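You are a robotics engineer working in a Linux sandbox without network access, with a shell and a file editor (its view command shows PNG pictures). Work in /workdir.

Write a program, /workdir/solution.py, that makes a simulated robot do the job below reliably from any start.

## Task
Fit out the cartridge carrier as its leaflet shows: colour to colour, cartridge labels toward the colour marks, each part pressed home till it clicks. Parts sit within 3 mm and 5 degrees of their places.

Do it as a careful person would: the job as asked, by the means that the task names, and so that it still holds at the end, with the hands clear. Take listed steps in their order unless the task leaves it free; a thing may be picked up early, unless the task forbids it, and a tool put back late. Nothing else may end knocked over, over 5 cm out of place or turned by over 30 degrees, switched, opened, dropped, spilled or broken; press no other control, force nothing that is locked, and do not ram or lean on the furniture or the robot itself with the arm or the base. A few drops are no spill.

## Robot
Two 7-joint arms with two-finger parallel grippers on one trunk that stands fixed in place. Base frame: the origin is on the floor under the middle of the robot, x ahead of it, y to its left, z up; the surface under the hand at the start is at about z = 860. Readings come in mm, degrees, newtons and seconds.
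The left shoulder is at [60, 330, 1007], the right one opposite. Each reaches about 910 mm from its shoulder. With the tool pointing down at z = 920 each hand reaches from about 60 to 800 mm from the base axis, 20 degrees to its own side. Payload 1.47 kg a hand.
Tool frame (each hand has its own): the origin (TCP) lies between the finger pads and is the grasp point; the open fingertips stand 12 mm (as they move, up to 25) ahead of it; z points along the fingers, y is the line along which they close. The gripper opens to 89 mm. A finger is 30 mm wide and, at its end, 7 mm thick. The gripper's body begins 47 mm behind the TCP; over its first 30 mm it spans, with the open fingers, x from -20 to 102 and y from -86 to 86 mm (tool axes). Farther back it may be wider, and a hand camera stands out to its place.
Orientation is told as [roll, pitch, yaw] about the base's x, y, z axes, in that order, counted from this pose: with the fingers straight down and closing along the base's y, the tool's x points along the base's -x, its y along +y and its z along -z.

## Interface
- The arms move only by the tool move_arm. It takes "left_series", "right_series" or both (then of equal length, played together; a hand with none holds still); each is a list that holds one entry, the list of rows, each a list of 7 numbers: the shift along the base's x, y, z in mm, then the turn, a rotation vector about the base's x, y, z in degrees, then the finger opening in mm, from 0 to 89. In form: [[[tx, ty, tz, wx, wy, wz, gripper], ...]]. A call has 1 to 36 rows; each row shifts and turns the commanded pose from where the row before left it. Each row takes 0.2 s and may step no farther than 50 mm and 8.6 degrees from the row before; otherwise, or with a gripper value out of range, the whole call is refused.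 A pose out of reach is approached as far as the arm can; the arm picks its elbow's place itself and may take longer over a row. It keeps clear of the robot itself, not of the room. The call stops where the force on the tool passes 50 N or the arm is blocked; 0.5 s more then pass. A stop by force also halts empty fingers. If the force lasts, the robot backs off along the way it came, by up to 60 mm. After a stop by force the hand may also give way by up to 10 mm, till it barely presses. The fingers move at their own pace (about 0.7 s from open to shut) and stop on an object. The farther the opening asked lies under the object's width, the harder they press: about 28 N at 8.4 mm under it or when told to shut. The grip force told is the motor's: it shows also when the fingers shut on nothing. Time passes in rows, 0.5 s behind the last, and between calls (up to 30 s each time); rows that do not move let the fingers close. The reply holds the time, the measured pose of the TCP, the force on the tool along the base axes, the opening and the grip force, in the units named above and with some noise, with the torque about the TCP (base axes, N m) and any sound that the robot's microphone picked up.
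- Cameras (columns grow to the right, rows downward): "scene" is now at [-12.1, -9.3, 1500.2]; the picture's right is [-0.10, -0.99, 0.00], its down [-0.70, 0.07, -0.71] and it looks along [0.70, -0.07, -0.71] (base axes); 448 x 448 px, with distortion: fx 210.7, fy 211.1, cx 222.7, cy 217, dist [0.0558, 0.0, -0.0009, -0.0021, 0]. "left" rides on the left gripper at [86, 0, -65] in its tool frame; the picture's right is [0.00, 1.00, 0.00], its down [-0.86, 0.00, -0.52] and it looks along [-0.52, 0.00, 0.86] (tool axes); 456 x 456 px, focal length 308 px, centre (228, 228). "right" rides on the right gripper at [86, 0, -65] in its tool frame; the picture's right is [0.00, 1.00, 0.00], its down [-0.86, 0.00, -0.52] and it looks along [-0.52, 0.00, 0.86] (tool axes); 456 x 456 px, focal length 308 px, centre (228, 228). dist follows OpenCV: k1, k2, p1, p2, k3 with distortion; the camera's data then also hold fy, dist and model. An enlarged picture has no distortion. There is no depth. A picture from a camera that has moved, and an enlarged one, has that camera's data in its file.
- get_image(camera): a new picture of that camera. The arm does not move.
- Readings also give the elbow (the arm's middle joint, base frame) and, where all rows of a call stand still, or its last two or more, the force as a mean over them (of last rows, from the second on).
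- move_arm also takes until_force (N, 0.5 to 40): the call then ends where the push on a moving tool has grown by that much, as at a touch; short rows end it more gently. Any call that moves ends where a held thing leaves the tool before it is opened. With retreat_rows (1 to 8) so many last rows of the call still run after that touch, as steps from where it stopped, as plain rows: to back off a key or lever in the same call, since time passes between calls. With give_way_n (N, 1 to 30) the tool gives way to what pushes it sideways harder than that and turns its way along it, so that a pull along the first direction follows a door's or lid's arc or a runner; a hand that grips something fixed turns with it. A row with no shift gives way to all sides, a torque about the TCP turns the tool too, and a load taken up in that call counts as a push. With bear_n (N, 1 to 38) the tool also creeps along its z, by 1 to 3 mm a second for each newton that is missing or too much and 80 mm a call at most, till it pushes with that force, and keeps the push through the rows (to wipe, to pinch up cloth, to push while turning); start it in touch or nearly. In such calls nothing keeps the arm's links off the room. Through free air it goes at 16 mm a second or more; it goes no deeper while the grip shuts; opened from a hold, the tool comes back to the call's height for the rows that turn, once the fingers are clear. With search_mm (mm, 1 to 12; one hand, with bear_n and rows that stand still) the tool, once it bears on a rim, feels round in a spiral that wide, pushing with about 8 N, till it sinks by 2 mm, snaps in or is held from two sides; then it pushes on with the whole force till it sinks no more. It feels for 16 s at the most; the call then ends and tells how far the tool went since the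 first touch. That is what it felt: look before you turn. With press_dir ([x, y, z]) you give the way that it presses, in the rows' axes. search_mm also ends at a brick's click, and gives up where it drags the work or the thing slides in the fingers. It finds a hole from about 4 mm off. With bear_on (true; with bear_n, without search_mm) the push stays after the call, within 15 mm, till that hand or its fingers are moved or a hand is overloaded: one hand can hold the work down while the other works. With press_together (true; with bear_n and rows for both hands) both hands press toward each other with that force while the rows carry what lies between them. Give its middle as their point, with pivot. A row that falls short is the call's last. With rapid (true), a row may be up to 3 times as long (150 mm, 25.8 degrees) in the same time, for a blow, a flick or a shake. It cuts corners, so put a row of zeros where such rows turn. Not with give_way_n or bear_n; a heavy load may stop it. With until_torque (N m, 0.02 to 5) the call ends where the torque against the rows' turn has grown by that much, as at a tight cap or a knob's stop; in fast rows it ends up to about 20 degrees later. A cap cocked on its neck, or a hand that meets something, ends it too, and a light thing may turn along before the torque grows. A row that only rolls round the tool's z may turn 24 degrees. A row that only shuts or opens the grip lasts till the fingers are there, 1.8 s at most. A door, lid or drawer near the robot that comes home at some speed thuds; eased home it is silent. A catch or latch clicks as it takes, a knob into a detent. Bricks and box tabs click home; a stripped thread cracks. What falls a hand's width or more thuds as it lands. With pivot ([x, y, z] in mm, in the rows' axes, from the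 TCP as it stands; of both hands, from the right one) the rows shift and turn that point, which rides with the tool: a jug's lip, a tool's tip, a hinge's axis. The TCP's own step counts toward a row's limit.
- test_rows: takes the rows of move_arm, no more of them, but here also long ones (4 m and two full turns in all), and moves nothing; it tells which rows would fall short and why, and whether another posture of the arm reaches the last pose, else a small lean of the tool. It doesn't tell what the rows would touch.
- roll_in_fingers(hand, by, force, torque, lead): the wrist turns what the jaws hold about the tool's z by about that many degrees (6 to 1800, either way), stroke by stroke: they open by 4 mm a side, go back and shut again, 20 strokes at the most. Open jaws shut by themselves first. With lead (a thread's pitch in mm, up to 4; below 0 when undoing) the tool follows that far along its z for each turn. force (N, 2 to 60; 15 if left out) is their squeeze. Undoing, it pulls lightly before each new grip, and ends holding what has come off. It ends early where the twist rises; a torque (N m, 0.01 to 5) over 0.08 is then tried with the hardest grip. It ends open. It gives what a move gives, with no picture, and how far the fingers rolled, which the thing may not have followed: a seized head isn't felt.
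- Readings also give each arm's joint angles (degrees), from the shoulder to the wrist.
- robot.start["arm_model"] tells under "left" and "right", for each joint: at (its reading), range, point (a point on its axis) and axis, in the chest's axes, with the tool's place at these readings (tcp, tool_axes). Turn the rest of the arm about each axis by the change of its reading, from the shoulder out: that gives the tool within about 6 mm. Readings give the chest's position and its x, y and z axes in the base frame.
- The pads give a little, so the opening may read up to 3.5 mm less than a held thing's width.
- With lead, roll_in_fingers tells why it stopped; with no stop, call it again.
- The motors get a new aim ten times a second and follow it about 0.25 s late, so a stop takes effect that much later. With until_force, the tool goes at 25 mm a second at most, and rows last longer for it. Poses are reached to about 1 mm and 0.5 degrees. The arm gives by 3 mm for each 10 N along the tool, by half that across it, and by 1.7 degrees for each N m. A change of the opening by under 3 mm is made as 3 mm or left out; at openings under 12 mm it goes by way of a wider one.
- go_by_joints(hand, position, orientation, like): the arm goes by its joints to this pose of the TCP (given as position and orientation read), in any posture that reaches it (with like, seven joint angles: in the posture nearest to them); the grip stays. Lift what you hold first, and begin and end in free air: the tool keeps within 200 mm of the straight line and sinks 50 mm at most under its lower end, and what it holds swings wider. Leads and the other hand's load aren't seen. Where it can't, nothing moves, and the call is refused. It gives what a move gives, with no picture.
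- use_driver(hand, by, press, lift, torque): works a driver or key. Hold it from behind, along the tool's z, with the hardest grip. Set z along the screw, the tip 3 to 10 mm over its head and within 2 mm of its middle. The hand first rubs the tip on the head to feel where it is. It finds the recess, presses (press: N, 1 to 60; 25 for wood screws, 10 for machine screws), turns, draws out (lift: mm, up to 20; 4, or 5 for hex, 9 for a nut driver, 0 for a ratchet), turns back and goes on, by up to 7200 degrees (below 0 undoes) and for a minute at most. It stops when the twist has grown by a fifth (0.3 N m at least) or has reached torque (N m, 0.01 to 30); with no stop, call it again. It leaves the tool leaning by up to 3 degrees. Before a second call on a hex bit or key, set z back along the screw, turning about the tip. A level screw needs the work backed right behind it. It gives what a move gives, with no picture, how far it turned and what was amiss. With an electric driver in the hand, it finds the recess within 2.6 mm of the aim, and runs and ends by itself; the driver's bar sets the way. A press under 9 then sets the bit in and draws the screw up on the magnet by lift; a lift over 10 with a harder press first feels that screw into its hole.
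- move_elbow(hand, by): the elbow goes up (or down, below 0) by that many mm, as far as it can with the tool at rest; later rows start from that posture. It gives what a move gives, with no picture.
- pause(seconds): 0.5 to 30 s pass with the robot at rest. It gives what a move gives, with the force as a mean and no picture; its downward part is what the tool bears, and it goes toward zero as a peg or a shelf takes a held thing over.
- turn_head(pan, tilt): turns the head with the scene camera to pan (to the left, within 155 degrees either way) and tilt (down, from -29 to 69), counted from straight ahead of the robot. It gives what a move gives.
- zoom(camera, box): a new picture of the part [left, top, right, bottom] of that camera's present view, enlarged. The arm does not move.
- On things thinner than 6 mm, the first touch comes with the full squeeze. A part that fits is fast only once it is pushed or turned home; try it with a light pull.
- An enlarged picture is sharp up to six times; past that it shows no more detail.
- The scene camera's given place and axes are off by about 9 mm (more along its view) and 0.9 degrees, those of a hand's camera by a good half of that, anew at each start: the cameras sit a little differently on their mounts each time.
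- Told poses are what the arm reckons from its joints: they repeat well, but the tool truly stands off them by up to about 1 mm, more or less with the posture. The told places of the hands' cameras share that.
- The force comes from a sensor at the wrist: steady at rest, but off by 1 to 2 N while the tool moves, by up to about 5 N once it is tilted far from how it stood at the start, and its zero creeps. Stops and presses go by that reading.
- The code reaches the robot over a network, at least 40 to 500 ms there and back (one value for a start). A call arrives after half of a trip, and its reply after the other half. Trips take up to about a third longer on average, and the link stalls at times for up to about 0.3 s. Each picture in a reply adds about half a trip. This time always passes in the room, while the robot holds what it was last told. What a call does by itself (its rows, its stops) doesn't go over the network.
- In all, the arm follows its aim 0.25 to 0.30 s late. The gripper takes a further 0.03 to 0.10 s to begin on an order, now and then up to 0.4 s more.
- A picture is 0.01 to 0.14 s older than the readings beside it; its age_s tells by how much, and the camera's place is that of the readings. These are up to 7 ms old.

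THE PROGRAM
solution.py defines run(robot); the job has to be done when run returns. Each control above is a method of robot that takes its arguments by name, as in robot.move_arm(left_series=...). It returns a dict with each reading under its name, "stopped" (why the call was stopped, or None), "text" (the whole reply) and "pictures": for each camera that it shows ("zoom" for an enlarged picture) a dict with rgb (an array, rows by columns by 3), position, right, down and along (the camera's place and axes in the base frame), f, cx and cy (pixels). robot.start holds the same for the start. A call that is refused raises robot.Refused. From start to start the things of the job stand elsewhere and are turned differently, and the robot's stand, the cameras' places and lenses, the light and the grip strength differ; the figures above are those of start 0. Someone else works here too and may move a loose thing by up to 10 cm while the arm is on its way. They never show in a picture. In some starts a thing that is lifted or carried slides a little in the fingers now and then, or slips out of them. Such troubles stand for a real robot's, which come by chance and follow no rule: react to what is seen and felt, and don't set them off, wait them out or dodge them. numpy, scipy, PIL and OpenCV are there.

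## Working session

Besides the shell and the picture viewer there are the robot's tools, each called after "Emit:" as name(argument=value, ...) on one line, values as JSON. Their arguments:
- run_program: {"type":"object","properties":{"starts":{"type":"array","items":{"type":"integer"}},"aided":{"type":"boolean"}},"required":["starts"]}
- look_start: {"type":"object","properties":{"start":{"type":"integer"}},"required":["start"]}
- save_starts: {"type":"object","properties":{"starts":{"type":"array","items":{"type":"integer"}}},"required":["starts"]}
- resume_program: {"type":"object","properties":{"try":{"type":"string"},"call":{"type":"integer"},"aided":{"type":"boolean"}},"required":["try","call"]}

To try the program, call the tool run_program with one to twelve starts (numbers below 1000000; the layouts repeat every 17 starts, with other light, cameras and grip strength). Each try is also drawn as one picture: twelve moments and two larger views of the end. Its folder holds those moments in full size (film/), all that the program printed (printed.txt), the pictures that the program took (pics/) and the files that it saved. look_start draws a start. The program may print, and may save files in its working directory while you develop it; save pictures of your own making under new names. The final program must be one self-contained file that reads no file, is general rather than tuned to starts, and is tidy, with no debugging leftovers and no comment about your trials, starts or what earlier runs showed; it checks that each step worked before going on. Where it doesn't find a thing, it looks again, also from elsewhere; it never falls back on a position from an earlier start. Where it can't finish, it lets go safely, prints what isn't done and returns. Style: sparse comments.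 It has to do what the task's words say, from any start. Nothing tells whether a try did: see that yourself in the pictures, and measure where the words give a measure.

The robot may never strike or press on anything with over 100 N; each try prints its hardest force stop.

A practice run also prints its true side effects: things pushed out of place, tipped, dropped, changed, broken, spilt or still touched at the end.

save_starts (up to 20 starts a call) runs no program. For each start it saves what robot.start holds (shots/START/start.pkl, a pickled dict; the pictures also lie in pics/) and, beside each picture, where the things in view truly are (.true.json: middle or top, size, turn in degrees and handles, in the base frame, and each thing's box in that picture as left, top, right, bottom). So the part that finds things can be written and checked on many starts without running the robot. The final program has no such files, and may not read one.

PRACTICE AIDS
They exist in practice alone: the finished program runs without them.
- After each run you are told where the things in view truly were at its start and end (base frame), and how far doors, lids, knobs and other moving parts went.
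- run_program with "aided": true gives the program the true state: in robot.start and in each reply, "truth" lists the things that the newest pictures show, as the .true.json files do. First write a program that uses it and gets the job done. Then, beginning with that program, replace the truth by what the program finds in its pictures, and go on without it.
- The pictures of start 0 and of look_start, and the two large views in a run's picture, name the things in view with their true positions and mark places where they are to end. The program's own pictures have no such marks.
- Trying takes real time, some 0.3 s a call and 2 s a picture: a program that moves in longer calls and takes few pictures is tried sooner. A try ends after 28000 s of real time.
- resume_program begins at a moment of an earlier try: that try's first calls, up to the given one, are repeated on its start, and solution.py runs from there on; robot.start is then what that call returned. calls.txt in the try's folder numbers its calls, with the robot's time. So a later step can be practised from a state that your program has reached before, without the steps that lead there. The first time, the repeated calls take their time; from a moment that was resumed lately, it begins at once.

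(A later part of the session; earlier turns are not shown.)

```bash
cd /workdir && cat src/30_fit.py src/40_find.py
```

```text
# ---------------------------------------------------------------- pictures and edge fitting

CAMERA = frame(np.column_stack([Y, [-0.8563, 0, -0.5165], [-0.5165, 0, 0.8563]]), [86, 0, -65])


class View:
    def __init__(self, picture, hand, mount, opening):
        axes = np.column_stack([picture['right'], picture['down'], picture['along']])
        self.told = frame(Rotation.from_matrix(axes).as_matrix(), picture['position'])
        self.T = self.told @ mount
        self.tool = self.told @ inverse(CAMERA)
        self.hand, self.opening = hand, opening
        self.f, self.c = picture['f'], np.array([picture['cx'], picture['cy']]) - 0.5
        self.rgb = np.asarray(picture['rgb'])
        self.img = cv2.GaussianBlur(self.rgb.astype(np.float32), (0, 0), 0.8)
        self.colours = None

    def project(self, P):
        d = (P - self.T[:3, 3]) @ self.T[:3, :3]
        return self.c + self.f * d[..., :2] / np.maximum(d[..., 2:], 1.0)

    def on_plane(self, uv, z):
        d = np.concatenate([(uv - self.c) / self.f, np.ones_like(uv[..., :1])], -1) @ self.T[:3, :3].T
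        return self.T[:3, 3] + d * (z - self.T[2, 3]) / np.minimum(d[..., 2:], -1e-3)

    def softened(self, pixels):
        return cv2.GaussianBlur(np.log(self.img + 10), (0, 0), pixels)

    def scale(self, p):
        return self.f / max((p - self.T[:3, 3]) @ self.T[:3, 2], 1.0)

    def within(self, uv, edge=3):
        return ((uv > edge) & (uv < np.array(self.rgb.shape[1::-1]) - 1 - edge)).all(-1)

    def clear(self, P, others=()):
        """Which points are in the picture and hidden neither by the fingers nor by the others."""
        ok = self.within(self.project(P))
        for shape, T, grow in [(fingers(self.opening), self.tool, 1.0)] + [(s, T, 0.3) for s, T in others]:
            back = inverse(T)
            ok[ok] = ~shape.hides(apply(back, self.T[:3, 3]), apply(back, P[ok]), grow)
        return ok

    def outline(self, shape, T, others=()):
        O = shape.outline(apply(inverse(T), self.T[:3, 3]))
        return O[self.clear(apply(T, O[:, :3]), others)]

    def normals(self, O, T):
        """Pixels of the outline points and the picture's normals there, outward at a silhouette."""
        uv = self.project(apply(T, O[:, :3]))
        t = unit(self.project(apply(T, O[:, :3] + 0.1 * O[:, 3:6])) - uv)
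        n = np.c_[-t[:, 1], t[:, 0]]
        out = self.project(apply(T, O[:, :3] + 0.1 * O[:, 6:9])) - uv
        return uv, n * np.where((n * out).sum(1) < 0, -1, 1)[:, None]


def sample(img, uv):
    flat = uv.reshape(len(uv), -1, 2).astype(np.float32)
    out = cv2.remap(img, flat, None, cv2.INTER_LINEAR, borderMode=cv2.BORDER_REPLICATE)
    return out.reshape(uv.shape[:-1] + img.shape[2:])


def contrast(view, img, O, T, slides, pixels):
    """For each slide of the outline, how much brighter each of its points is inside than outside, by colour."""
    n = pixels * view.normals(O, T)[1]
    uvs = (view.project(apply(T, O[:, :3]) + slides[i:i + 500, None]) for i in range(0, len(slides), 500))
    return np.concatenate([sample(img, uv - n) - sample(img, uv + n) for uv in uvs])


def find_edges(view, uv, n, reach, lit):
    """Offsets along n to the picture's edge near each pixel, and how far each is trusted."""
    s = np.arange(-int(reach) - 3, int(reach) + 4)
    line = uv[:, None] + s[:, None] * n[:, None]
    along = n[:, None, ::-1] * [1, -1]
    v = sum(sample(view.img, line + k * along) for k in (-1.5, 0, 1.5)) / 3
    g = v[:, 2:] - v[:, :-2]
    g = norm(g) / 2 * ((g.sum(2) < 0) | (lit[:, None] == 0))
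    a, b, c = g[:, :-2], g[:, 1:-1], g[:, 2:]
    s = s[2:-2]
    merit = np.sqrt(b) * np.exp(-(s / (reach + 0.5)) ** 2) * ((b >= a) & (b >= c))
    i = np.arange(len(uv)), merit.argmax(1)
    fine = 0.5 * (a[i] - c[i]) / np.minimum(a[i] - 2 * b[i] + c[i], -1e-6)
    return s[i[1]] + np.clip(fine, -0.5, 0.5), np.clip((b[i] - 1.0) / 4, 0, 1) * (merit[i] > 0)


def edge_rows(view, O, T, reach):
    """Linear equations for nudged(T, x) from the edges found within reach mm, in mm."""
    uv, n = view.normals(O, T)
    k = view.scale(T[:3, 3])
    off, w = find_edges(view, uv, n, max(reach * k, 1.5), O[:, 10])
    P = apply(T, O[:, :3])
    J = np.column_stack([((view.project(P + 0.1 * a) - uv) * n).sum(1) for a in np.eye(3)]) * 10 / k
    J = np.c_[J, np.radians(np.cross(P - T[:3, 3], J))]
    r = off / k
    return J, r, w / (1 + (r / max(0.4 * reach, 0.6 / k)) ** 2) ** 2


def fit(shape, T, views, sigma, others=(), reaches=(2, 2, 1.2, 0.8, 0.5, 0.5), prior=None, axes=np.eye(3)):
    """Pose that lays the shape's edges on the pictures', and the share of them that is matched.

    sigma: how far the pose may lie from the prior, along and about the given axes."""
    prior = T if prior is None else prior
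    W = np.kron(np.eye(2), axes[:3, :3].T) / np.array(sigma, float)[:, None]
    matched = 0.0
    for i, reach in enumerate(reaches):
        if i % 2 == 0:
            seen = [(v, O) for v in views for O in [v.outline(shape, T, others)] if len(O) > 8]
        if not seen:
            return T, 0.0
        J, r, w = map(np.concatenate, zip(*[edge_rows(v, O, T, reach) for v, O in seen]))
        matched = w.mean()
        w = w * 40 * len(seen) / len(w) / 0.1 ** 2
        H = J.T @ (J * w[:, None]) + W.T @ W
        T = nudged(T, np.linalg.solve(H, J.T @ (w * r) - W.T @ W @ gap(prior, T)))
    return T, matched


def register(shape, T, view, reach, others=()):
    """Fit of a large shape that may be off by reach mm: first slid, scaled and rolled across the picture."""
    O = view.outline(shape, T, others)
    if len(O) < 40:
        return T, 0.0
    O = O[::len(O) // 200 + 1]
    pitch = min(reach / 10, 2.2)
    pixels = max(pitch * view.scale(T[:3, 3]), 1)
    img, ray, tries = view.softened(0.5 * pixels).mean(2), unit(T[:3, 3] - view.T[:3, 3]), []
    slides = square(np.arange(-reach, reach + 0.1, pitch)).reshape(-1, 3) @ view.T[:3, :3].T
    for far in np.linspace(-1, 1, 3) * min(reach, 12):
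        for roll in np.linspace(-1, 1, 3) * min(reach / 12, 2.5):
            U = nudged(T, np.r_[far * ray, roll * ray])
            step = contrast(view, img, O, U, slides, 0.8 * pixels)
            score = np.clip(np.where(O[:, 10] > 0, step, np.abs(step)), -0.15, 0.3).mean(1)
            tries.append((score.max(), shifted(U, slides[score.argmax()])))
    fits = [fit(shape, U, [view], [8, 8, 8, 1, 1, 1], others, (2.5, 2.5, 1.5, 1.5, 1, 0.7, 0.6, 0.6))
            for _, U in sorted(tries, key=first, reverse=True)[:3]]
    return max(fits, key=lambda t: t[1])


def sight_held(shape, held, view):
    """A part's pose in the jaws, whose pads let it slide and turn, and the share of its edges that is matched."""
    tool, pivot = view.tool, (tip(view.opening) - 5) * Z
    k = view.scale(apply(tool, pivot))
    img, usual, tries = view.softened(0.35 * k), len(view.outline(shape, tool @ held)), []
    slides = square(np.arange(-10, 10.1, 0.8)).reshape(-1, 3) @ tool[:3, [0, 2, 1]].T
    for angle in range(-30, 31, 3):
        T = tool @ frame(turn(Y, angle), pivot - turn(Y, angle) @ pivot) @ held
        O = view.outline(shape, T)
        if len(O) > 0.7 * usual:
            edge = norm(contrast(view, img, O[::len(O) // 150 + 1], T, slides, 0.5 * k))
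            score = np.minimum(edge / 0.3, 1).mean(1) - norm(slides) / 100 - abs(angle) / 300
            tries.append((score.max(), shifted(T, slides[score.argmax()])))
    fits = []
    for T in [tool @ held] + [T for _, T in sorted(tries, key=first, reverse=True)[:4]]:
        T, share = fit(shape, T, [view], [1, 0.3, 1, 0.3, 3, 0.3], (), (1.2, 1.2, 0.8, 0.8, 0.5, 0.4), axes=tool)
        share *= min(len(view.outline(shape, T)) / max(usual, 1), 1)
        off = gap(held, inverse(tool) @ T)
        fits.append((share - norm(off[:3]) / 100 - norm(off[3:]) / 300, T))
    share, T = max(fits, key=first)
    # One picture tells distance poorly, so only a clear change of it counts.
    middle = shape.corners.mean(0)
    ray = unit(apply(T, middle) - view.T[:3, 3])
    farther = (apply(T, middle) - apply(tool @ held, middle)) @ ray
    return share, inverse(tool) @ shifted(T, -np.clip(farther, -1, 2.5) * ray)


def sight_fingers(view):
    """The share of the fingers' outline that is matched, and the middle of their tips in the camera's own axes."""
    O, img, tries, fits = finger_lines(view.opening), view.softened(2).mean(2), [], []
    aside = square(np.arange(-18, 18, 0.8)).reshape(-1, 3) @ view.T[:3, :3].T
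    for far in range(-30, 31, 3):
        T = view.T @ frame(None, far * Z) @ inverse(CAMERA)
        score = np.clip(contrast(view, img, O, T, aside, 3), -0.3, 0.5).mean(1)
        tries.append((score.max(), shifted(T, aside[score.argmax()])))
    for _, T in sorted(tries, key=first, reverse=True)[:5]:
        for reach in (2, 1.5, 1.5, 1, 0.7, 0.5, 0.5):
            J, r, w = edge_rows(view, O, T, reach)
            J = J[:, :3]
            T = shifted(T, np.linalg.solve(J.T @ (J * w[:, None]) + 0.02 * np.eye(3), J.T @ (w * r)))
        fits.append((w.mean(), apply(inverse(view.T) @ T, 12 * Z)))
    return max(fits, key=first)


def calibrate(sightings, carrier, tips):
    """The hand cameras' true mounts, the carrier's pose, and the hands of the sightings that agree with it.

    sightings: (view, the carrier as fitted in it); tips: for each hand, the fingertips as its camera sees them."""

    def mounts(x):
        return {'left': nudged(np.eye(4), x[6:12]), 'right': nudged(np.eye(4), x[12:])}

    def misfit(x):
        T, M = nudged(carrier, x), mounts(x)
        r = [gap(T, v.told @ M[v.hand] @ inverse(v.T) @ seen) / np.repeat([0.5, 0.2], 3) for v, seen in sightings]
        r += [(apply(CAMERA @ M[name], p) - 12 * Z) / [0.3, 0.3, 0.5] for name, p in tips.items()]
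        return np.r_[np.concatenate(r), T[2, :2] / 0.001, x[6:] / np.tile(np.repeat([3.5, 0.4], 3), 2)]

    best = least_squares(misfit, np.zeros(18), loss='soft_l1')
    agreeing = [v.hand for i, (v, _) in enumerate(sightings) if norm(best.fun[6 * i:6 * i + 6]) < 12]
    return mounts(best.x), nudged(carrier, best.x), agreeing


# ---------------------------------------------------------------- finding the parts

MAT_TINT, TABLE_TINT = np.float32([-0.267, -0.163]), np.float32([0.07, -0.13])
HUES = {'pink': (332, 26, 0.35), 'blue': (210, 22, 0.35), 'yellow': (60, 17, 0.42), 'amber': (40, 10, 0.42),
        'orange': (14, 14, 0.45)}


def off_board(P):
    """How far points, in the carrier's axes, lie outside the board."""
    return (np.abs(P[..., :2] - BOARD) - BOARD_SIZE).max(-1)


def apart(tints, tint):
    return np.hypot(tints[..., 0] - tint[0], tints[..., 1] - tint[1])


def blot(mask, view, shape, T, value=0):
    for hull in shape.hulls:
        P = apply(T, hull)
        if ((P - view.T[:3, 3]) @ view.T[:3, 2]).min() > 5:
            cv2.fillConvexPoly(mask, cv2.convexHull(np.int32(view.project(P) * 4)), value, shift=2)
    return mask


class Colours:
    """A picture with its colour cast and shading taken out, by way of the mat and the table."""

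    def __init__(self, view, carrier):
        size = view.rgb.shape[:2]
        uv = np.stack(np.meshgrid(np.arange(0, size[1], 2), np.arange(0, size[0], 2)), -1) + 0.5
        spots = [apply(inverse(carrier), view.on_plane(uv, carrier[2, 3] + z)) for z in (TABLE_TOP, 3.5)]
        low, high = (cv2.resize(np.float32(off_board(P)), size[::-1]) for P in spots)
        mat, table = np.maximum(low, high) < -5, np.minimum(low, high) > 1.5
        self.rim = ~(mat | table)
        on_table = (spots[0][..., 0] < 235) & (apply(carrier, spots[0])[..., 0] > NEAR_EDGE)
        self.carrier, self.shown = carrier, cv2.resize(np.uint8(on_table), size[::-1])
        self.open = self.shown.copy()
        for shape, T in ((fingers(view.opening), view.tool), (CARRIER, carrier), (NEST, carrier)):
            blot(self.open, view, shape, T)
        log = np.log(view.img + 8)
        tint = log[..., ::2] - log[..., 1:2]
        off = tint - np.where(mat[..., None], MAT_TINT, TABLE_TINT)
        cast = np.zeros(2, np.float32)
        for limit in (0.3, 0.15, 0.08):
            ground = (self.open > 0) & ~self.rim & (apart(off, cast) < limit) & (view.img[..., 1] > 20)
            if ground.sum() > 300:
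                cast = np.median(off[ground][::7], 0)
        tint -= cast
        spread = 20 * view.scale(view.on_plane(np.array(size[::-1]) / 2, carrier[2, 3])) / 8
        lit = np.dstack([view.img[..., 1] / np.where(mat, 1, 1.33), np.ones(size)]) * (ground[..., None] + 1e-4)
        lit = cv2.GaussianBlur(cv2.resize(lit, None, fx=1 / 8, fy=1 / 8, interpolation=cv2.INTER_AREA), (0, 0), spread)
        self.tone = np.float32(view.img[..., 1] / cv2.resize(lit[..., 0] / lit[..., 1] + 1, size[::-1]))
        self.hsv = cv2.cvtColor(np.float32(view.img / np.exp([cast[0], 0, cast[1]])), cv2.COLOR_RGB2HSV)
        plain = apart(tint, (0, 0))
        like_ground = np.minimum(apart(tint, MAT_TINT), apart(tint, TABLE_TINT) + 0.1 * (high < -20))
        self.neutral = np.minimum((like_ground - plain) / 0.09, (0.22 - plain) / 0.06)
        self.neutral[view.img.min(2) > 235] = 1
        self.cloth = (tint[..., 0] < -0.25) & (np.abs(tint[..., 1] + 0.08) < 0.22) & (np.minimum(low, high) > 8)
        self.glare = (self.tone > 1.55) & (self.hsv[..., 1] < 0.45)
        self.maps = {}

    def like(self, colour):
        """From 1 where the picture has this colour to -1 where it has not."""
        if colour not in self.maps:
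            h, s, v = np.moveaxis(self.hsv, 2, 0)
            dark = np.minimum((0.55 - self.tone) / 0.15, (0.3 * v + 8 - s * v) / 4)
            if colour in HUES:
                hue, width, least = HUES[colour]
                least = least * np.clip(1.5 - 0.45 * self.tone, 0.55, 1)
                m = np.minimum((width - np.abs((h - hue + 180) % 360 - 180)) / 3, (s - least) / 0.08)
                m = np.minimum(m, (v - 12) / 10)
            else:
                dim = np.minimum(dark, 0.7) if colour == 'black' else np.minimum((0.7 - self.tone) / 0.15, 0)
                m = np.maximum(self.neutral, dim)
            if colour == 'white':
                bright = np.minimum((self.tone - 1.5) / 0.25, np.maximum(self.neutral + 0.7, self.tone - 1.9))
                m = np.maximum(bright, np.minimum(np.maximum(m, 1.6 - 2 * self.tone), 0.15))
            self.maps[colour] = np.int8(np.clip(m, -1, 1) * 100)
        return self.maps[colour] * np.float32(0.01)

    def known(self, colour, view, others):
        """Where the picture can tell whether there is a loose thing of this colour."""
        mask = self.open * (~self.rim if colour in ('black', 'grey') else True)
        for shape, T in others:
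            blot(mask, view, shape, T)
        mask = cv2.erode(mask, np.ones((3, 3), np.uint8)).astype(np.float32)
        return mask * ~(self.glare & (self.like(colour) < 0)) if colour in HUES else mask

    def anywhere(self, colour, view, others):
        """Known and like for the whole of a part, also where it lies before things that look different."""
        dark, pale = colour in ('black', 'amber'), colour in ('grey', 'white')
        alike = [None, colour] + ['black', 'amber', 'grey', 'white'] * (dark or pale)
        mask, like = self.shown * (~self.rim if dark or pale else True), self.like(colour)
        for shape, T in [(fingers(view.opening), view.tool), (CARRIER, self.carrier), (NEST, self.carrier), *others]:
            if shape.colour in alike and not (dark and shape is CARRIER):
                blot(mask, view, shape, T)
        if dark:
            black = np.where(self.open, self.like('black'), np.clip((0.5 - self.tone) / 0.15, -1, 1))
            like = black if colour == 'black' else np.maximum(like, black)
        mask = cv2.erode(mask, np.ones((3, 3), np.uint8)).astype(np.float32)
        return mask, like * mask


def stencil(hulls, half, ring):
    """Weights that sum a colour inside an outline and in a ring round it."""
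    fine = np.zeros((6 * half + 3,) * 2, np.uint8)
    for uv in hulls:
        cv2.fillConvexPoly(fine, cv2.convexHull(np.int32(((uv + half) * 3 + 1) * 4)), 255, shift=2)
    inside = cv2.resize(fine, (2 * half + 1,) * 2, interpolation=cv2.INTER_AREA).astype(np.float32)
    around = cv2.dilate(inside, cv2.getStructuringElement(cv2.MORPH_ELLIPSE, (2 * ring + 1,) * 2)) - inside
    return inside / max(inside.sum(), 1), around / max(around.sum(), 1)


def sight_board(view, height):
    """How well the green board shows in the head camera's picture, and its pose."""
    res, half = 6, 62
    grid = square(np.arange(-50, 1250, res), np.arange(-800, 800, res), height)
    uv = view.project(grid)
    tint = sample(np.log(view.img[..., ::2] + 8) - np.log(view.img[..., 1:2] + 8), uv)
    table = np.median(tint[view.within(uv) & (norm(grid - [480, 0, height]) < 420) & (grid[..., 0] > 240)], 0)
    green = np.clip(2 - apart(tint - table, MAT_TINT - TABLE_TINT) / 0.1, 0, 1) * view.within(uv)
    found = []
    for yaw in range(-90, 90, 2):
        corners = np.where(CORNERS[::2, :2], 1, -1) * BOARD_SIZE @ turn(Z, yaw)[:2, :2].T
        inside, around = stencil([corners / res], half, 4)
        _, score, _, at = cv2.minMaxLoc(cv2.matchTemplate(np.float32(green), inside - around, cv2.TM_CCORR))
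        found.append((score, frame(turn(Z, yaw), grid[at[1] + half, at[0] + half])))
    return max(found, key=first)


class Finder:
    """Seeks one part in a few pictures, among the other things that are known to be there."""

    def __init__(self, part, views, others):
        self.part, self.views, self.others = part, views, others
        self.known = [v.colours.known(part.colour, v, others) for v in views]
        self.like = [v.colours.like(part.colour) * k for v, k in zip(views, self.known)]

    def glimpses(self, level):
        """Places and radii of the patches of colour that may be the part, the likeliest first."""
        a, b, c = np.sort(self.part.size)
        usual, found = b * c * (0.75 if self.part.kind == 'connector' else 1.1), []
        for v, like in zip(self.views, self.like):
            mask = cv2.morphologyEx(np.uint8(like > 0.25), cv2.MORPH_OPEN, np.ones((3, 3), np.uint8))
            _, _, stats, centres = cv2.connectedComponentsWithStats(mask)
            for (_, _, w, h, area), uv in zip(stats[1:], centres[1:]):
                p = v.on_plane(uv, level + a / 2)
                k = v.scale(p)
                if 0.12 < area / k ** 2 / usual < 9 and k > 0.4:
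                    found.append((abs(np.log(area / k ** 2 / usual)), p, np.clip(max(w, h) / k / 2, 0.5 * c, 70)))
        places = []
        for _, p, radius in sorted(found, key=lambda t: t[0]):
            if all(norm(p - q) > 0.7 * r for q, r in places):
                places.append((p, radius))
        return places[:8]

    def match(self, near, radius, levels):
        """Resting poses whose outlines best cover the part's colour within radius of near."""
        part = self.part
        res = 0.8 if part.small else 1.6
        reach, half = int(radius / res), int((0.62 * norm(part.size) + 5) / res)
        steps = np.arange(-reach - half, reach + half + 1) * res
        grid = square(steps)
        pitch = 3 if part.kind == 'bar' else 15 if part.small else 10
        found = []
        for level, rest in [(z, R) for z in levels for R in part.rests]:
            origin = np.r_[near[:2], level - ((part.shape.corners - part.middle) @ rest[2]).min()]
            patches, weight = [], 0.25
            for v, known, like in zip(self.views, self.known, self.like):
                uv = v.project(origin + grid)
                k, m = (sample(img, uv) * v.within(uv) for img in (known, like))
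                patches.append((v.T[:3, 3] - origin, m, np.maximum(m, 0)))
                weight = weight + np.abs(cv2.blur(k, (half, half))[half:-half, half:-half]) ** 0.5
            for yaw in range(0, 180 if part.kind != 'connector' else 360 if rest[2, 2] < 0.9 else 1, pitch):
                R = turn(Z, yaw) @ rest
                solids = [(h - part.middle) @ R.T for h in part.face.hulls]
                total = 0
                for eye, m, positive in patches:
                    flat = [(eye[:2] + (P - eye)[:, :2] * eye[2] / (eye[2] - P[:, 2:])) / res for P in solids]
                    inside, around = stencil(flat, half, 3)
                    total = total + (cv2.matchTemplate(m, inside, cv2.TM_CCORR)
                                     - cv2.matchTemplate(positive, around, cv2.TM_CCORR))
                _, score, _, at = cv2.minMaxLoc(total / weight)
                found.append((score, frame(R, origin + np.r_[(np.array(at) - reach) * res, 0] - R @ part.middle)))
        return sorted(found, key=first, reverse=True)

    def cover(self, T):
        """How well the part's colour fills its outline at this pose and keeps within it."""
        part, total, weight, tones = self.part, 0.0, 0.25, []
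        for v, known, like in zip(self.views, self.known, self.like):
            inside = blot(np.zeros(known.shape, np.uint8), v, part.face, T, 1)
            ring = 2 * int((2.4 if part.small else 4.8) * v.scale(T[:3, 3]) + 0.5) + 1
            around, inside = cv2.dilate(inside, np.ones((ring, ring), np.uint8)) > inside, inside > 0
            if inside.any() and around.any():
                share, seen = v.within(v.project(apply(T, part.face.corners))).mean(), known[inside].mean()
                total += share * (like[inside].mean() - np.maximum(like[around], 0).mean())
                weight += share * seen ** 0.5
                if share * seen > 0.3:
                    tones.append(np.percentile(v.colours.tone[inside & (known > 0)], 65))
        # Black and grey differ in brightness, judged where they glare least.
        wrong = {'black': 1, 'grey': -1}.get(part.colour, 0) * np.log(min(tones, default=0.78) / 0.78)
        return total / weight - (np.clip(wrong + 0.15, 0, 0.6) if part.colour in ('black', 'grey') else 0)

    def detail(self, T):
        """Evidence from edges, nipple and holes, which tells a part from its flipped twin."""
        part, total = self.part, 0.0
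        for v in self.views:
            O = v.outline(part.shape, T, self.others)
            if len(O):
                total += (edge_rows(v, O, T, 0.7)[2] - 0.3).sum() / len(part.shape.edges) * 2
            if part.kind == 'cartridge':
                P = apply(T, [[NIPPLE, 0, z] for z in (47, 49, 51)])
                P += 3.6 * unit(v.T[:3, 3] - P)
                uv = v.project(P[v.clear(P, [(part.face, T), *self.others])])[:, None]
                if len(uv):
                    pale = np.minimum(sample(v.colours.like('grey'), uv), sample(v.colours.tone, uv) * 2 - 2)
                    total += 0.05 * (pale.clip(-1, 1) + sample(v.colours.like('white'), uv)).sum()
            if part.kind == 'head':
                P = apply(T, square([-8, 8], [-15, 0, 15], 16.2).reshape(-1, 3))
                uv = v.project(P[v.clear(P, [(part.shape, T), *self.others])])[:, None]
                if len(uv):
                    total += 0.02 * sample(v.colours.like('amber'), uv).sum()
            if part.kind == 'bar':
                P = part.centre(T) + 6 * Z + np.outer([-67, 67], T[:3, 1])
                uv = v.project(P[v.clear(P, self.others)])[:, None]
                if len(uv):
                    total += 0.2 * (0.6 - sample(v.colours.like('white'), uv)).sum() * np.sign(abs(T[2, 2]) - 0.7)
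        return total / len(self.views)

    def snap(self, T):
        """The pose slid and turned on the ground to where its edges show best."""
        part, middle, tries = self.part, self.part.centre(T), []
        reach = 2 if part.small else 5
        slides = square(np.linspace(-reach, reach, 9)).reshape(-1, 3)
        seen = [(v, O[::len(O) // 120 + 1], k, v.softened(0.5 * k)) for v in self.views
                for O, k in [(v.outline(part.shape, T, self.others), v.scale(middle) * reach / 5)] if len(O) > 8]
        for yaw in np.linspace(-1, 1, 11) * min(500 / part.size.max(), 15):
            U = frame(turn(Z, yaw), middle - turn(Z, yaw) @ middle) @ T
            edges = [norm(contrast(v, img, O, U, slides, 0.8 * k)) for v, O, k, img in seen]
            score = sum(np.minimum(edge / 0.4, 1).mean(1) for edge in edges) / len(self.views)
            score = score - norm(slides) / reach / 30 - abs(yaw) / 500
            tries.append((score.max(), shifted(U, slides[score.argmax()])))
        return max(tries, key=first)[1]

    def settle(self, T):
        part, paired, T = self.part, len(self.views) > 1, self.snap(T)
        sigma = [3, 3, 2, 4, 4, 6] if paired else [3, 3, 0.3, 1, 1, 6]
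        T = fit(part.shape, T, self.views, sigma, self.others, (2.5, 2.5, 1.5, 1.5, 0.8, 0.8))[0]
        twins = [part.flipped(T, R) for R in part.flips]
        lowest = np.array([apply(U, part.shape.corners)[:, 2].min() for U in twins])
        detail, T = max(((self.detail(U), U) for U, z in zip(twins, lowest) if z > lowest.max() - 4), key=first)
        T = fit(part.shape, T, self.views, sigma, self.others, (1, 1, 0.6, 0.5))[0]
        return self.cover(T) + 0.8 * detail, T

    def recognise(self, near, radius, levels):
        """The part's best pose near a place, with a score that is over 0.5 for a good match."""
        part, guesses = self.part, []
        for score, T in self.match(near, radius, levels):
            along = (T[:3, :3] * np.array([U[:3, :3] for _, U in guesses]).reshape(-1, 3, 3)).sum(1)
            alike = along[:, 2] > 0.85 if part.kind == 'connector' else np.abs(along).min(1) > 0.9
            alike = [a and norm(part.centre(T) - part.centre(U)) < 8 for a, (_, U) in zip(alike, guesses)]
            if score > 0.1 and len(guesses) < 4 and not any(alike) and (not guesses or score > guesses[0][0] - 0.2):
                guesses.append((score, T))
        return max((self.settle(T) for _, T in guesses), key=first, default=(-1.0, None))


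class Tumbled(Finder):
    """Seeks a part that has fallen, and may lie at any angle against or on other things."""

    def __init__(self, part, views, others):
        self.part, self.views, self.others = part, views, others
        self.known, self.like = zip(*[v.colours.anywhere(part.colour, v, others) for v in views])

    def cross_sight(self, near, radius, ground):
        """The point that has the part's colour in all the pictures."""
        steps = np.arange(-radius, radius, 3)
        grid = np.vstack([square(near[0] + steps, near[1] + steps, ground + z) for z in range(5, 90, 3)])
        votes = 1 - norm(grid - near) / 500
        for v, known, like in zip(self.views, self.known, self.like):
            blur = np.median(self.part.size) / 3 * v.scale(near)
            votes *= sample(cv2.GaussianBlur(np.maximum(like, 0) + 0.2 - 0.15 * known, (0, 0), blur), v.project(grid))
        return grid.reshape(-1, 3)[votes.argmax()]

    def rays(self, middle, ground):
        """For each picture, the eye, the ends of the lines of sight about this point, and what they show."""
        radius, bundles = norm(self.part.size) / 2 + 8, []
        grid = square(np.linspace(-radius, radius, 70 if self.part.kind == 'bar' else 30)).reshape(-1, 3)
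        for v, like in zip(self.views, self.like):
            uv = v.project(middle + grid[norm(grid) < radius] @ v.T[:3, :3].T)
            m = sample(like, uv[:, None])[:, 0] * v.within(uv)
            uv, z = uv[m != 0], np.full((np.count_nonzero(m), 1), ground)
            for step in (50, 25, 12, 6, 3, 1.5):
                z = z + step * ~v.clear(v.on_plane(uv, z + step), self.others)[:, None]
            bundles.append((v.T[:3, 3], v.on_plane(uv, z), m[m != 0]))
        return bundles

    def overlap(self, T, rays, ground):
        """The share that the part's outline and its colour have in common, less where it would be sunk into things."""
        back, shape, common, either = inverse(T), self.part.shape, 0, 5
        for eye, ends, m in rays:
            inside = shape.hides(apply(back, eye), apply(back, ends))
            common, either = common + m[inside & (m > 0)].sum(), either + np.abs(m[inside | (m > 0)]).sum()
        P = apply(T, shape.skin[::len(shape.skin) // 30])
        sunk = min([P[:, 2].min() - ground] + [s.depth(apply(inverse(U), P)).min() for s, U in self.others if s.pale])
        return common / either + min(sunk + 1, 0) / 20

    def recognise(self, near, radius, levels):
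        part, ground, random = self.part, min(levels), np.random.default_rng(0)
        middle, base = self.cross_sight(near, radius + 30, ground), frame(None, -part.middle)
        rays, turned = self.rays(middle, ground), []

        def overlap(M):
            return self.overlap(M @ base, rays, ground)

        guesses = [frame(R, middle) for R in Rotation.random(300, random).as_matrix()]
        for M in sorted(guesses, key=overlap, reverse=True)[:6]:
            for spread in np.geomspace(1, 0.1, 24):
                steps = random.normal(size=(12, 6)) * spread * np.repeat([part.size.max() ** 0.5 * 0.6, 12], 3)
                M = max([M] + [nudged(M, x) for x in steps * (random.random((12, 6)) < 0.6)], key=overlap)
            turned += [M @ frame(R) for R in Rotation.create_group('O').as_matrix()]
        starts = [part.T] if part.T is not None and norm(part.centre() - middle) < 30 else []
        for T in [M @ base for M in sorted(turned, key=overlap, reverse=True)]:
            if len(starts) < 24 and all(norm(gap(T, U) / np.repeat([3, 10], 3)) > 1 for U in starts):
                starts.append(T)
        fits = [fit(part.shape, T, self.views, [2, 2, 2, 6, 6, 6], self.others, (2, 2, 1.5, 1.5, 1, 0.8))[0]
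                for T in starts]
        return max(((self.overlap(T, rays, ground) + 0.8 * self.detail(T), T) for T in fits), key=first)
```

```bash
cd /workdir && cat src/45_bench.py src/50_arm.py
```

```text
class Bench:
    """What is known to lie where."""

    def __init__(self, carrier):
        self.carrier = carrier
        self.table = carrier[2, 3] + TABLE_TOP
        self.parts = kit()
        self.cloths = []

    def level(self, P):
        return self.table - TABLE_TOP * (off_board(apply(inverse(self.carrier), P)) < 0)

    def levels(self, p, radius):
        out = off_board(apply(inverse(self.carrier), p))
        return [self.table - TABLE_TOP] * int(out < radius) + [self.table] * int(out > -radius)

    def pose(self, part):
        return self.carrier @ part.seat if part.seated else part.T

    def others(self, *but):
        placed = [(p.shape, self.pose(p)) for p in self.parts if p not in but and self.pose(p) is not None]
        return placed + [(cloth, self.carrier) for cloth in self.cloths]

    def around(self, p, *but):
        return [(shape, T) for shape, T in self.others(*but) + [(CARRIER, self.carrier)]
                if shape.depth(apply(inverse(T), p[None]))[0] < 130]

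    def neighbours(self, part, reach):
        """The loose parts near this one, the nearest first."""
        loose = [(norm(p.centre() - part.centre()), p) for p in self.parts
                 if p is not part and not p.seated and p.T is not None]
        return [p for far, p in sorted(loose, key=first) if far < reach]

    def lay_flat(self, part, T):
        """The pose with a face that nearly lies on the ground laid right on it."""
        if part.kind == 'bar' and T[:3, 2] @ part.up < 0:
            T = part.flipped(T, turn(Y, 180))
        i = np.abs(T[2, :3]).argmax()
        up = T[:3, i] * np.sign(T[2, i])
        if part.kind == 'connector' and abs(T[2, 2]) < 0.5:
            up = unit(Z - (T[2, 2] + 0.06) * T[:3, 2])
        if up[2] < 0.998:
            return T
        R = turn(np.degrees(np.cross(up, Z))) @ T[:3, :3]
        flat = frame(R, part.centre(T) - R @ part.middle)
        corners = apply(flat, part.shape.corners)
        drop = (corners[:, 2] - self.level(corners)).min()
        return shifted(flat, -drop * Z) if abs(drop) < 2 else T

    def study(self, view):
        view.colours = Colours(view, self.carrier)
        return view

    def find_cloths(self, views):
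        xs, ys = np.arange(-360, 220, 5), np.arange(-620, 620, 5)
        grid = apply(self.carrier, np.stack(np.meshgrid(xs, ys, [4], indexing='ij'), -1)[:, :, 0])
        seen = teal = 0
        for v in views:
            uv = v.project(grid)
            k = sample(v.colours.open, uv) * v.within(uv)
            seen, teal = seen + k, teal + k * sample(np.uint8(v.colours.cloth), uv)
        count, labels, stats, _ = cv2.connectedComponentsWithStats(np.uint8(teal > 0.4 * seen))
        self.cloths = []
        for i in [i for i in range(1, count) if stats[i, 4] > 80]:
            corners = cv2.convexHull(cv2.findNonZero(np.uint8(labels == i)))
            hull, boxes = cv2.fillConvexPoly(np.zeros(labels.shape, np.uint8), corners, 1), []
            for top, inset in ((20, 1), (55, 11)):
                inner = cv2.erode(hull, np.ones((inset, inset), np.uint8))
                for j in range(0, len(xs), 4):
                    y = ys[inner[j:j + 4].any(0)]
                    if len(y):
                        boxes.append((xs[j] - 5, xs[j] + 20, y[0] - 6, y[-1] + 6, TABLE_TOP, top))
            self.cloths.append(Shape(boxes, step=4))

    def search(self, part, views, finder=Finder):
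        """Scores and poses of whatever may be the part in these pictures, the likeliest first."""
        found = []
        for p, radius in finder(part, views, self.others(part)).glimpses(self.table + 3)[:8 if finder is Finder else 3]:
            rays = [unit(v.T[:3, 3] - p) for v in views]
            rank = [v.scale(p) * v.clear(p[None] + 5 * Z, [(CARRIER, self.carrier)] * (finder is Finder))[0]
                    * (0.4 if ray[2] > 0.975 else 1) for v, ray in zip(views, rays)]
            use = [views[i] for i in np.argsort(rank)[::-1][:3] if rank[i] > 0]
            if use and all(score < 0.72 for score, _ in found):
                score, T = finder(part, use, self.around(p, part)).recognise(p, radius, self.levels(p, 12))
                found.append((score - np.clip(off_board(apply(inverse(self.carrier), p)) / 1000 - 0.05, 0, 0.2), T))
        return sorted((t for t in found if t[0] > 0.22), key=first, reverse=True)

    def take_stock(self, views):
        loose = [p for p in self.parts if not p.seated]
        for part in loose:
            part.T = None
        loose.sort(key=lambda p: (p.kind == 'connector', p.colour in ('black', 'grey'), -p.size[0] * p.size[1]))
        for part in loose:
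            part.T = next((T for _, T in self.search(part, views)), None)


# ---------------------------------------------------------------- arms

class Trouble(Exception):
    """A step went wrong in a way that a fresh look and another go may mend."""


class Jammed(Exception):
    """Going on would do harm."""


class Kinematics:
    REST = np.radians([20, 10, 0, 90, 0, 85, 0])
    WEIGHT = np.array([0.5, 0.5, 0.8, 0.2, 0.8, 0.3, 0.2])

    def __init__(self, model, chest):
        self.at, self.limit = np.radians(model['at']), np.radians(model['range'])
        self.point = apply(chest, model['point'])
        self.axis = unit(np.array(model['axis']) @ chest[:3, :3].T)
        self.tool = chest @ frame(Rotation.from_matrix(np.array(model['tool_axes']).T).as_matrix(), model['tcp'])
        self.cross = np.array([np.cross(np.eye(3), a) for a in self.axis])
        self.shoulder, elbow, wrist = self.point[1::2]
        self.span, self.wrist = norm(elbow - self.shoulder) + norm(wrist - elbow), apply(inverse(self.tool), wrist)

    def within_reach(self, T):
        """The pose, drawn toward the shoulder if it lies beyond the stretched arm."""
        s = apply(inverse(T), self.shoulder)
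        beyond = np.hypot(norm(s[:2]) - norm(self.wrist[:2]), s[2] - self.wrist[2]) - self.span + 6
        return shifted(T, 1.15 * max(beyond, 0) * unit((self.shoulder - T[:3, 3]) * [1, 1, 0]))

    def forward(self, q):
        """Tool poses, joint points and joint axes for rows of joint angles."""
        n = len(q)
        R, t = np.tile(np.eye(3), (n, 1, 1)), np.zeros((n, 3))
        P, A, T = np.zeros((n, 7, 3)), np.zeros((n, 7, 3)), np.tile(np.eye(4), (n, 1, 1))
        for j, K in enumerate(self.cross):
            d = (q[:, j] - self.at[j])[:, None, None]
            P[:, j], A[:, j] = R @ self.point[j] + t, R @ self.axis[j]
            R = R @ (np.eye(3) + np.sin(d) * K + (1 - np.cos(d)) * (K @ K))
            t = P[:, j] - R @ self.point[j]
        T[:, :3, :3], T[:, :3, 3] = R, t
        return T @ self.tool, P, A

    def descend(self, goals, q, rounds=36):
        middle, half = self.limit.mean(1), np.ptp(self.limit, axis=1) / 2
        for i in range(rounds):
            T, P, A = self.forward(q)
            twist = Rotation.from_matrix(goals[:, :3, :3] @ T[:, :3, :3].transpose(0, 2, 1)).as_rotvec()
            e = np.c_[(goals - T)[:, :3, 3] / 300, twist]
            Jt = np.concatenate([np.cross(A, T[:, None, :3, 3] - P) / 300, A], 2)
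            J = Jt.transpose(0, 2, 1)
            ease = -(0.5 * ((q - middle) / half) ** 7 + 0.25 * self.WEIGHT * (q - self.REST)) * (i < rounds - 7)
            dq = Jt @ np.linalg.solve(J @ Jt + 2e-3 * np.eye(6), e[..., None] - J @ ease[..., None])
            dq = dq[..., 0] + ease
            q = np.clip(q + dq / np.maximum(1, 2 * np.abs(dq).max(1))[:, None], *self.limit.T)
        return q, 300 * norm(e), P

    def solve(self, goals, bench):
        """The easiest posture for each tool pose, and its cost (infinite where there is none)."""
        seeds = self.REST + np.radians([[0, 0, 0, 0, a, 0, b] for a in (-50, 50) for b in (-120, 0, 120)])
        n, m = len(goals), len(seeds)
        q, miss, P = self.descend(np.repeat(goals, m, 0), np.tile(seeds, (n, 1)))
        room = np.degrees(np.minimum(q - self.limit[:, 0], self.limit[:, 1] - q))
        cost = (self.WEIGHT * (q - self.REST) ** 2).sum(1) + (np.maximum(40 - room, 0) ** 2).sum(1) / 150
        bad = (miss > 2) | (room.min(1) < 12) | (q[:, 3] < 0.6) | (np.abs(q[:, 5]) < 0.25)
        wrist = P[:, 5]
        bad |= (P[:, 3, 2] < bench.table + 200) | (wrist[:, 2] < bench.table + 105) | (wrist[:, 0] < 235)
        bad |= apply(inverse(bench.carrier), P[:, 4:])[..., 0].max(1) > SHELF.lo[0, 0] - 50
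        cost = np.where(bad, np.inf, cost).reshape(n, m)
        best = np.arange(n), cost.argmin(1)
        return q.reshape(n, m, 7)[best], cost[best]


class Arm:
    def __init__(self, robot, hand):
        self.robot, self.hand = robot, hand
        self.side = 1 if hand == 'left' else -1
        chest = frame(np.array(robot.start['chest axes']).T, robot.start['chest position'])
        self.kin = Kinematics(robot.start['arm_model'][hand], chest)
        self.mount = np.eye(4)
        self.asked = 89.0
        self.load, self.clicked = None, False
        self.read(robot.start)

    def read(self, reply):
        roll, pitch, yaw = reply[self.hand + '_orientation']
        self.T = frame(tool_axes(yaw, pitch, roll), reply[self.hand + '_position'])
        self.q = np.radians(reply[self.hand + '_joint angles'])
        self.width = reply[self.hand + '_width']
        self.clicked |= 'snap' in reply.get('text', '')
        if self.load and self.width < self.load.width - 6:
            self.let_go()
            raise Trouble('it slipped out of the fingers')
        return reply

    def let_go(self):
        if self.load:
            part = self.load.part
            part.T, self.load = self.T @ self.load.held, None
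            part.up = part.T[:3, 2]

    def play(self, steps, **options):
        rows = [[*map(float, s), float(self.asked)] for s in steps]
        for i in range(0, len(rows), 36):
            reply = self.read(self.robot.move_arm(**{self.hand + '_series': [rows[i:i + 36]]}, **options))
            if reply['stopped']:
                break
        return reply

    def follow(self, poses, step=35.0, rest=0, **options):
        steps, last = [], self.T
        for T in poses:
            d = gap(last, T)
            n = int(max(norm(d[:3]) / step, norm(d[3:]) / 8)) + 1
            steps += [d / n] * n
            last = T
        return self.play(steps + [np.zeros(6)] * rest, **options)

    def go(self, poses):
        """A move through free air."""
        return self.follow(poses, step=30 if self.load else 45)

    def bear(self, force, rows, **options):
        """Presses straight down with this force, then eases off."""
        self.play([np.zeros(6)] * rows, bear_n=force, press_dir=[0, 0, -1], **options)
        self.play([np.r_[-Z, 0, 0, 0]] * 4, until_force=1)

    def weigh(self):
        """The upward force on the tool at rest."""
        return self.read(self.robot.pause(seconds=0.5))[self.hand + '_ft_force'][2]

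    def shapes(self):
        """The hand and what it holds, with their poses in the tool's axes."""
        if not self.load:
            return [(hand(max(self.asked, self.width)), np.eye(4))]
        corners = self.load.part.shape.corners
        return [(hand(self.width), np.eye(4)), (Shape([np.c_[corners.min(0), corners.max(0)].ravel()]), self.load.held)]

    def at(self, T):
        miss = gap(self.T, T)
        return norm(miss[:3]) < 3 and norm(miss[3:]) < 2

    def reach(self, poses, bench):
        """Postures for the way in to each of these poses, and their costs."""
        q, cost = self.kin.solve(np.array(poses), bench)
        q, miss, _ = self.kin.descend(np.array([way_in(T)[0] for T in poses]), q, 12)
        return q, np.where((miss < 2) & (q[:, 3] > 0.5), cost, np.inf)

    def spin_to(self, q):
        """How far the tool turns about the vertical on the way to this posture."""
        yaws = np.unwrap([lean_and_yaw(T)[1] for T in self.kin.forward(np.linspace(self.q, q, 16))[0]], period=360)
        return yaws[-1] - yaws[0]

    def grip(self, opening):
        self.let_go()
        self.asked = float(np.clip(opening, 0, 89))
        return self.play([np.zeros(6)] * 2)

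    def by_joints(self, T, q):
        angles = Rotation.from_matrix(T[:3, :3] @ DOWN).as_euler('xyz', degrees=True)
        return self.read(self.robot.go_by_joints(hand=self.hand, position=T[:3, 3].tolist(),
                                                 orientation=angles.tolist(), like=np.degrees(q).tolist()))

    def picture(self, zoom=1.0, at=None):
        """A picture enlarged so many times, about the point at or else above the fingers."""
        size = int(456 / min(max(zoom, 1), 6))
        centre = np.array([228.0, 0.0])
        if at is not None:
            d = apply(inverse(self.T @ CAMERA @ self.mount), at)
            centre = 228 + 308 * d[:2] / max(d[2], 1)
        left, top = (int(v) for v in np.clip(centre - size / 2, 0, 456 - size))
        if size == 456:
            picture = self.robot.get_image(camera=self.hand)['pictures'][self.hand]
        else:
            picture = self.robot.zoom(camera=self.hand, box=[left, top, left + size, top + size])['pictures']['zoom']
        return View(dict(picture, position=apply(self.T, CAMERA[:3, 3])), self.hand, self.mount, self.width)
```

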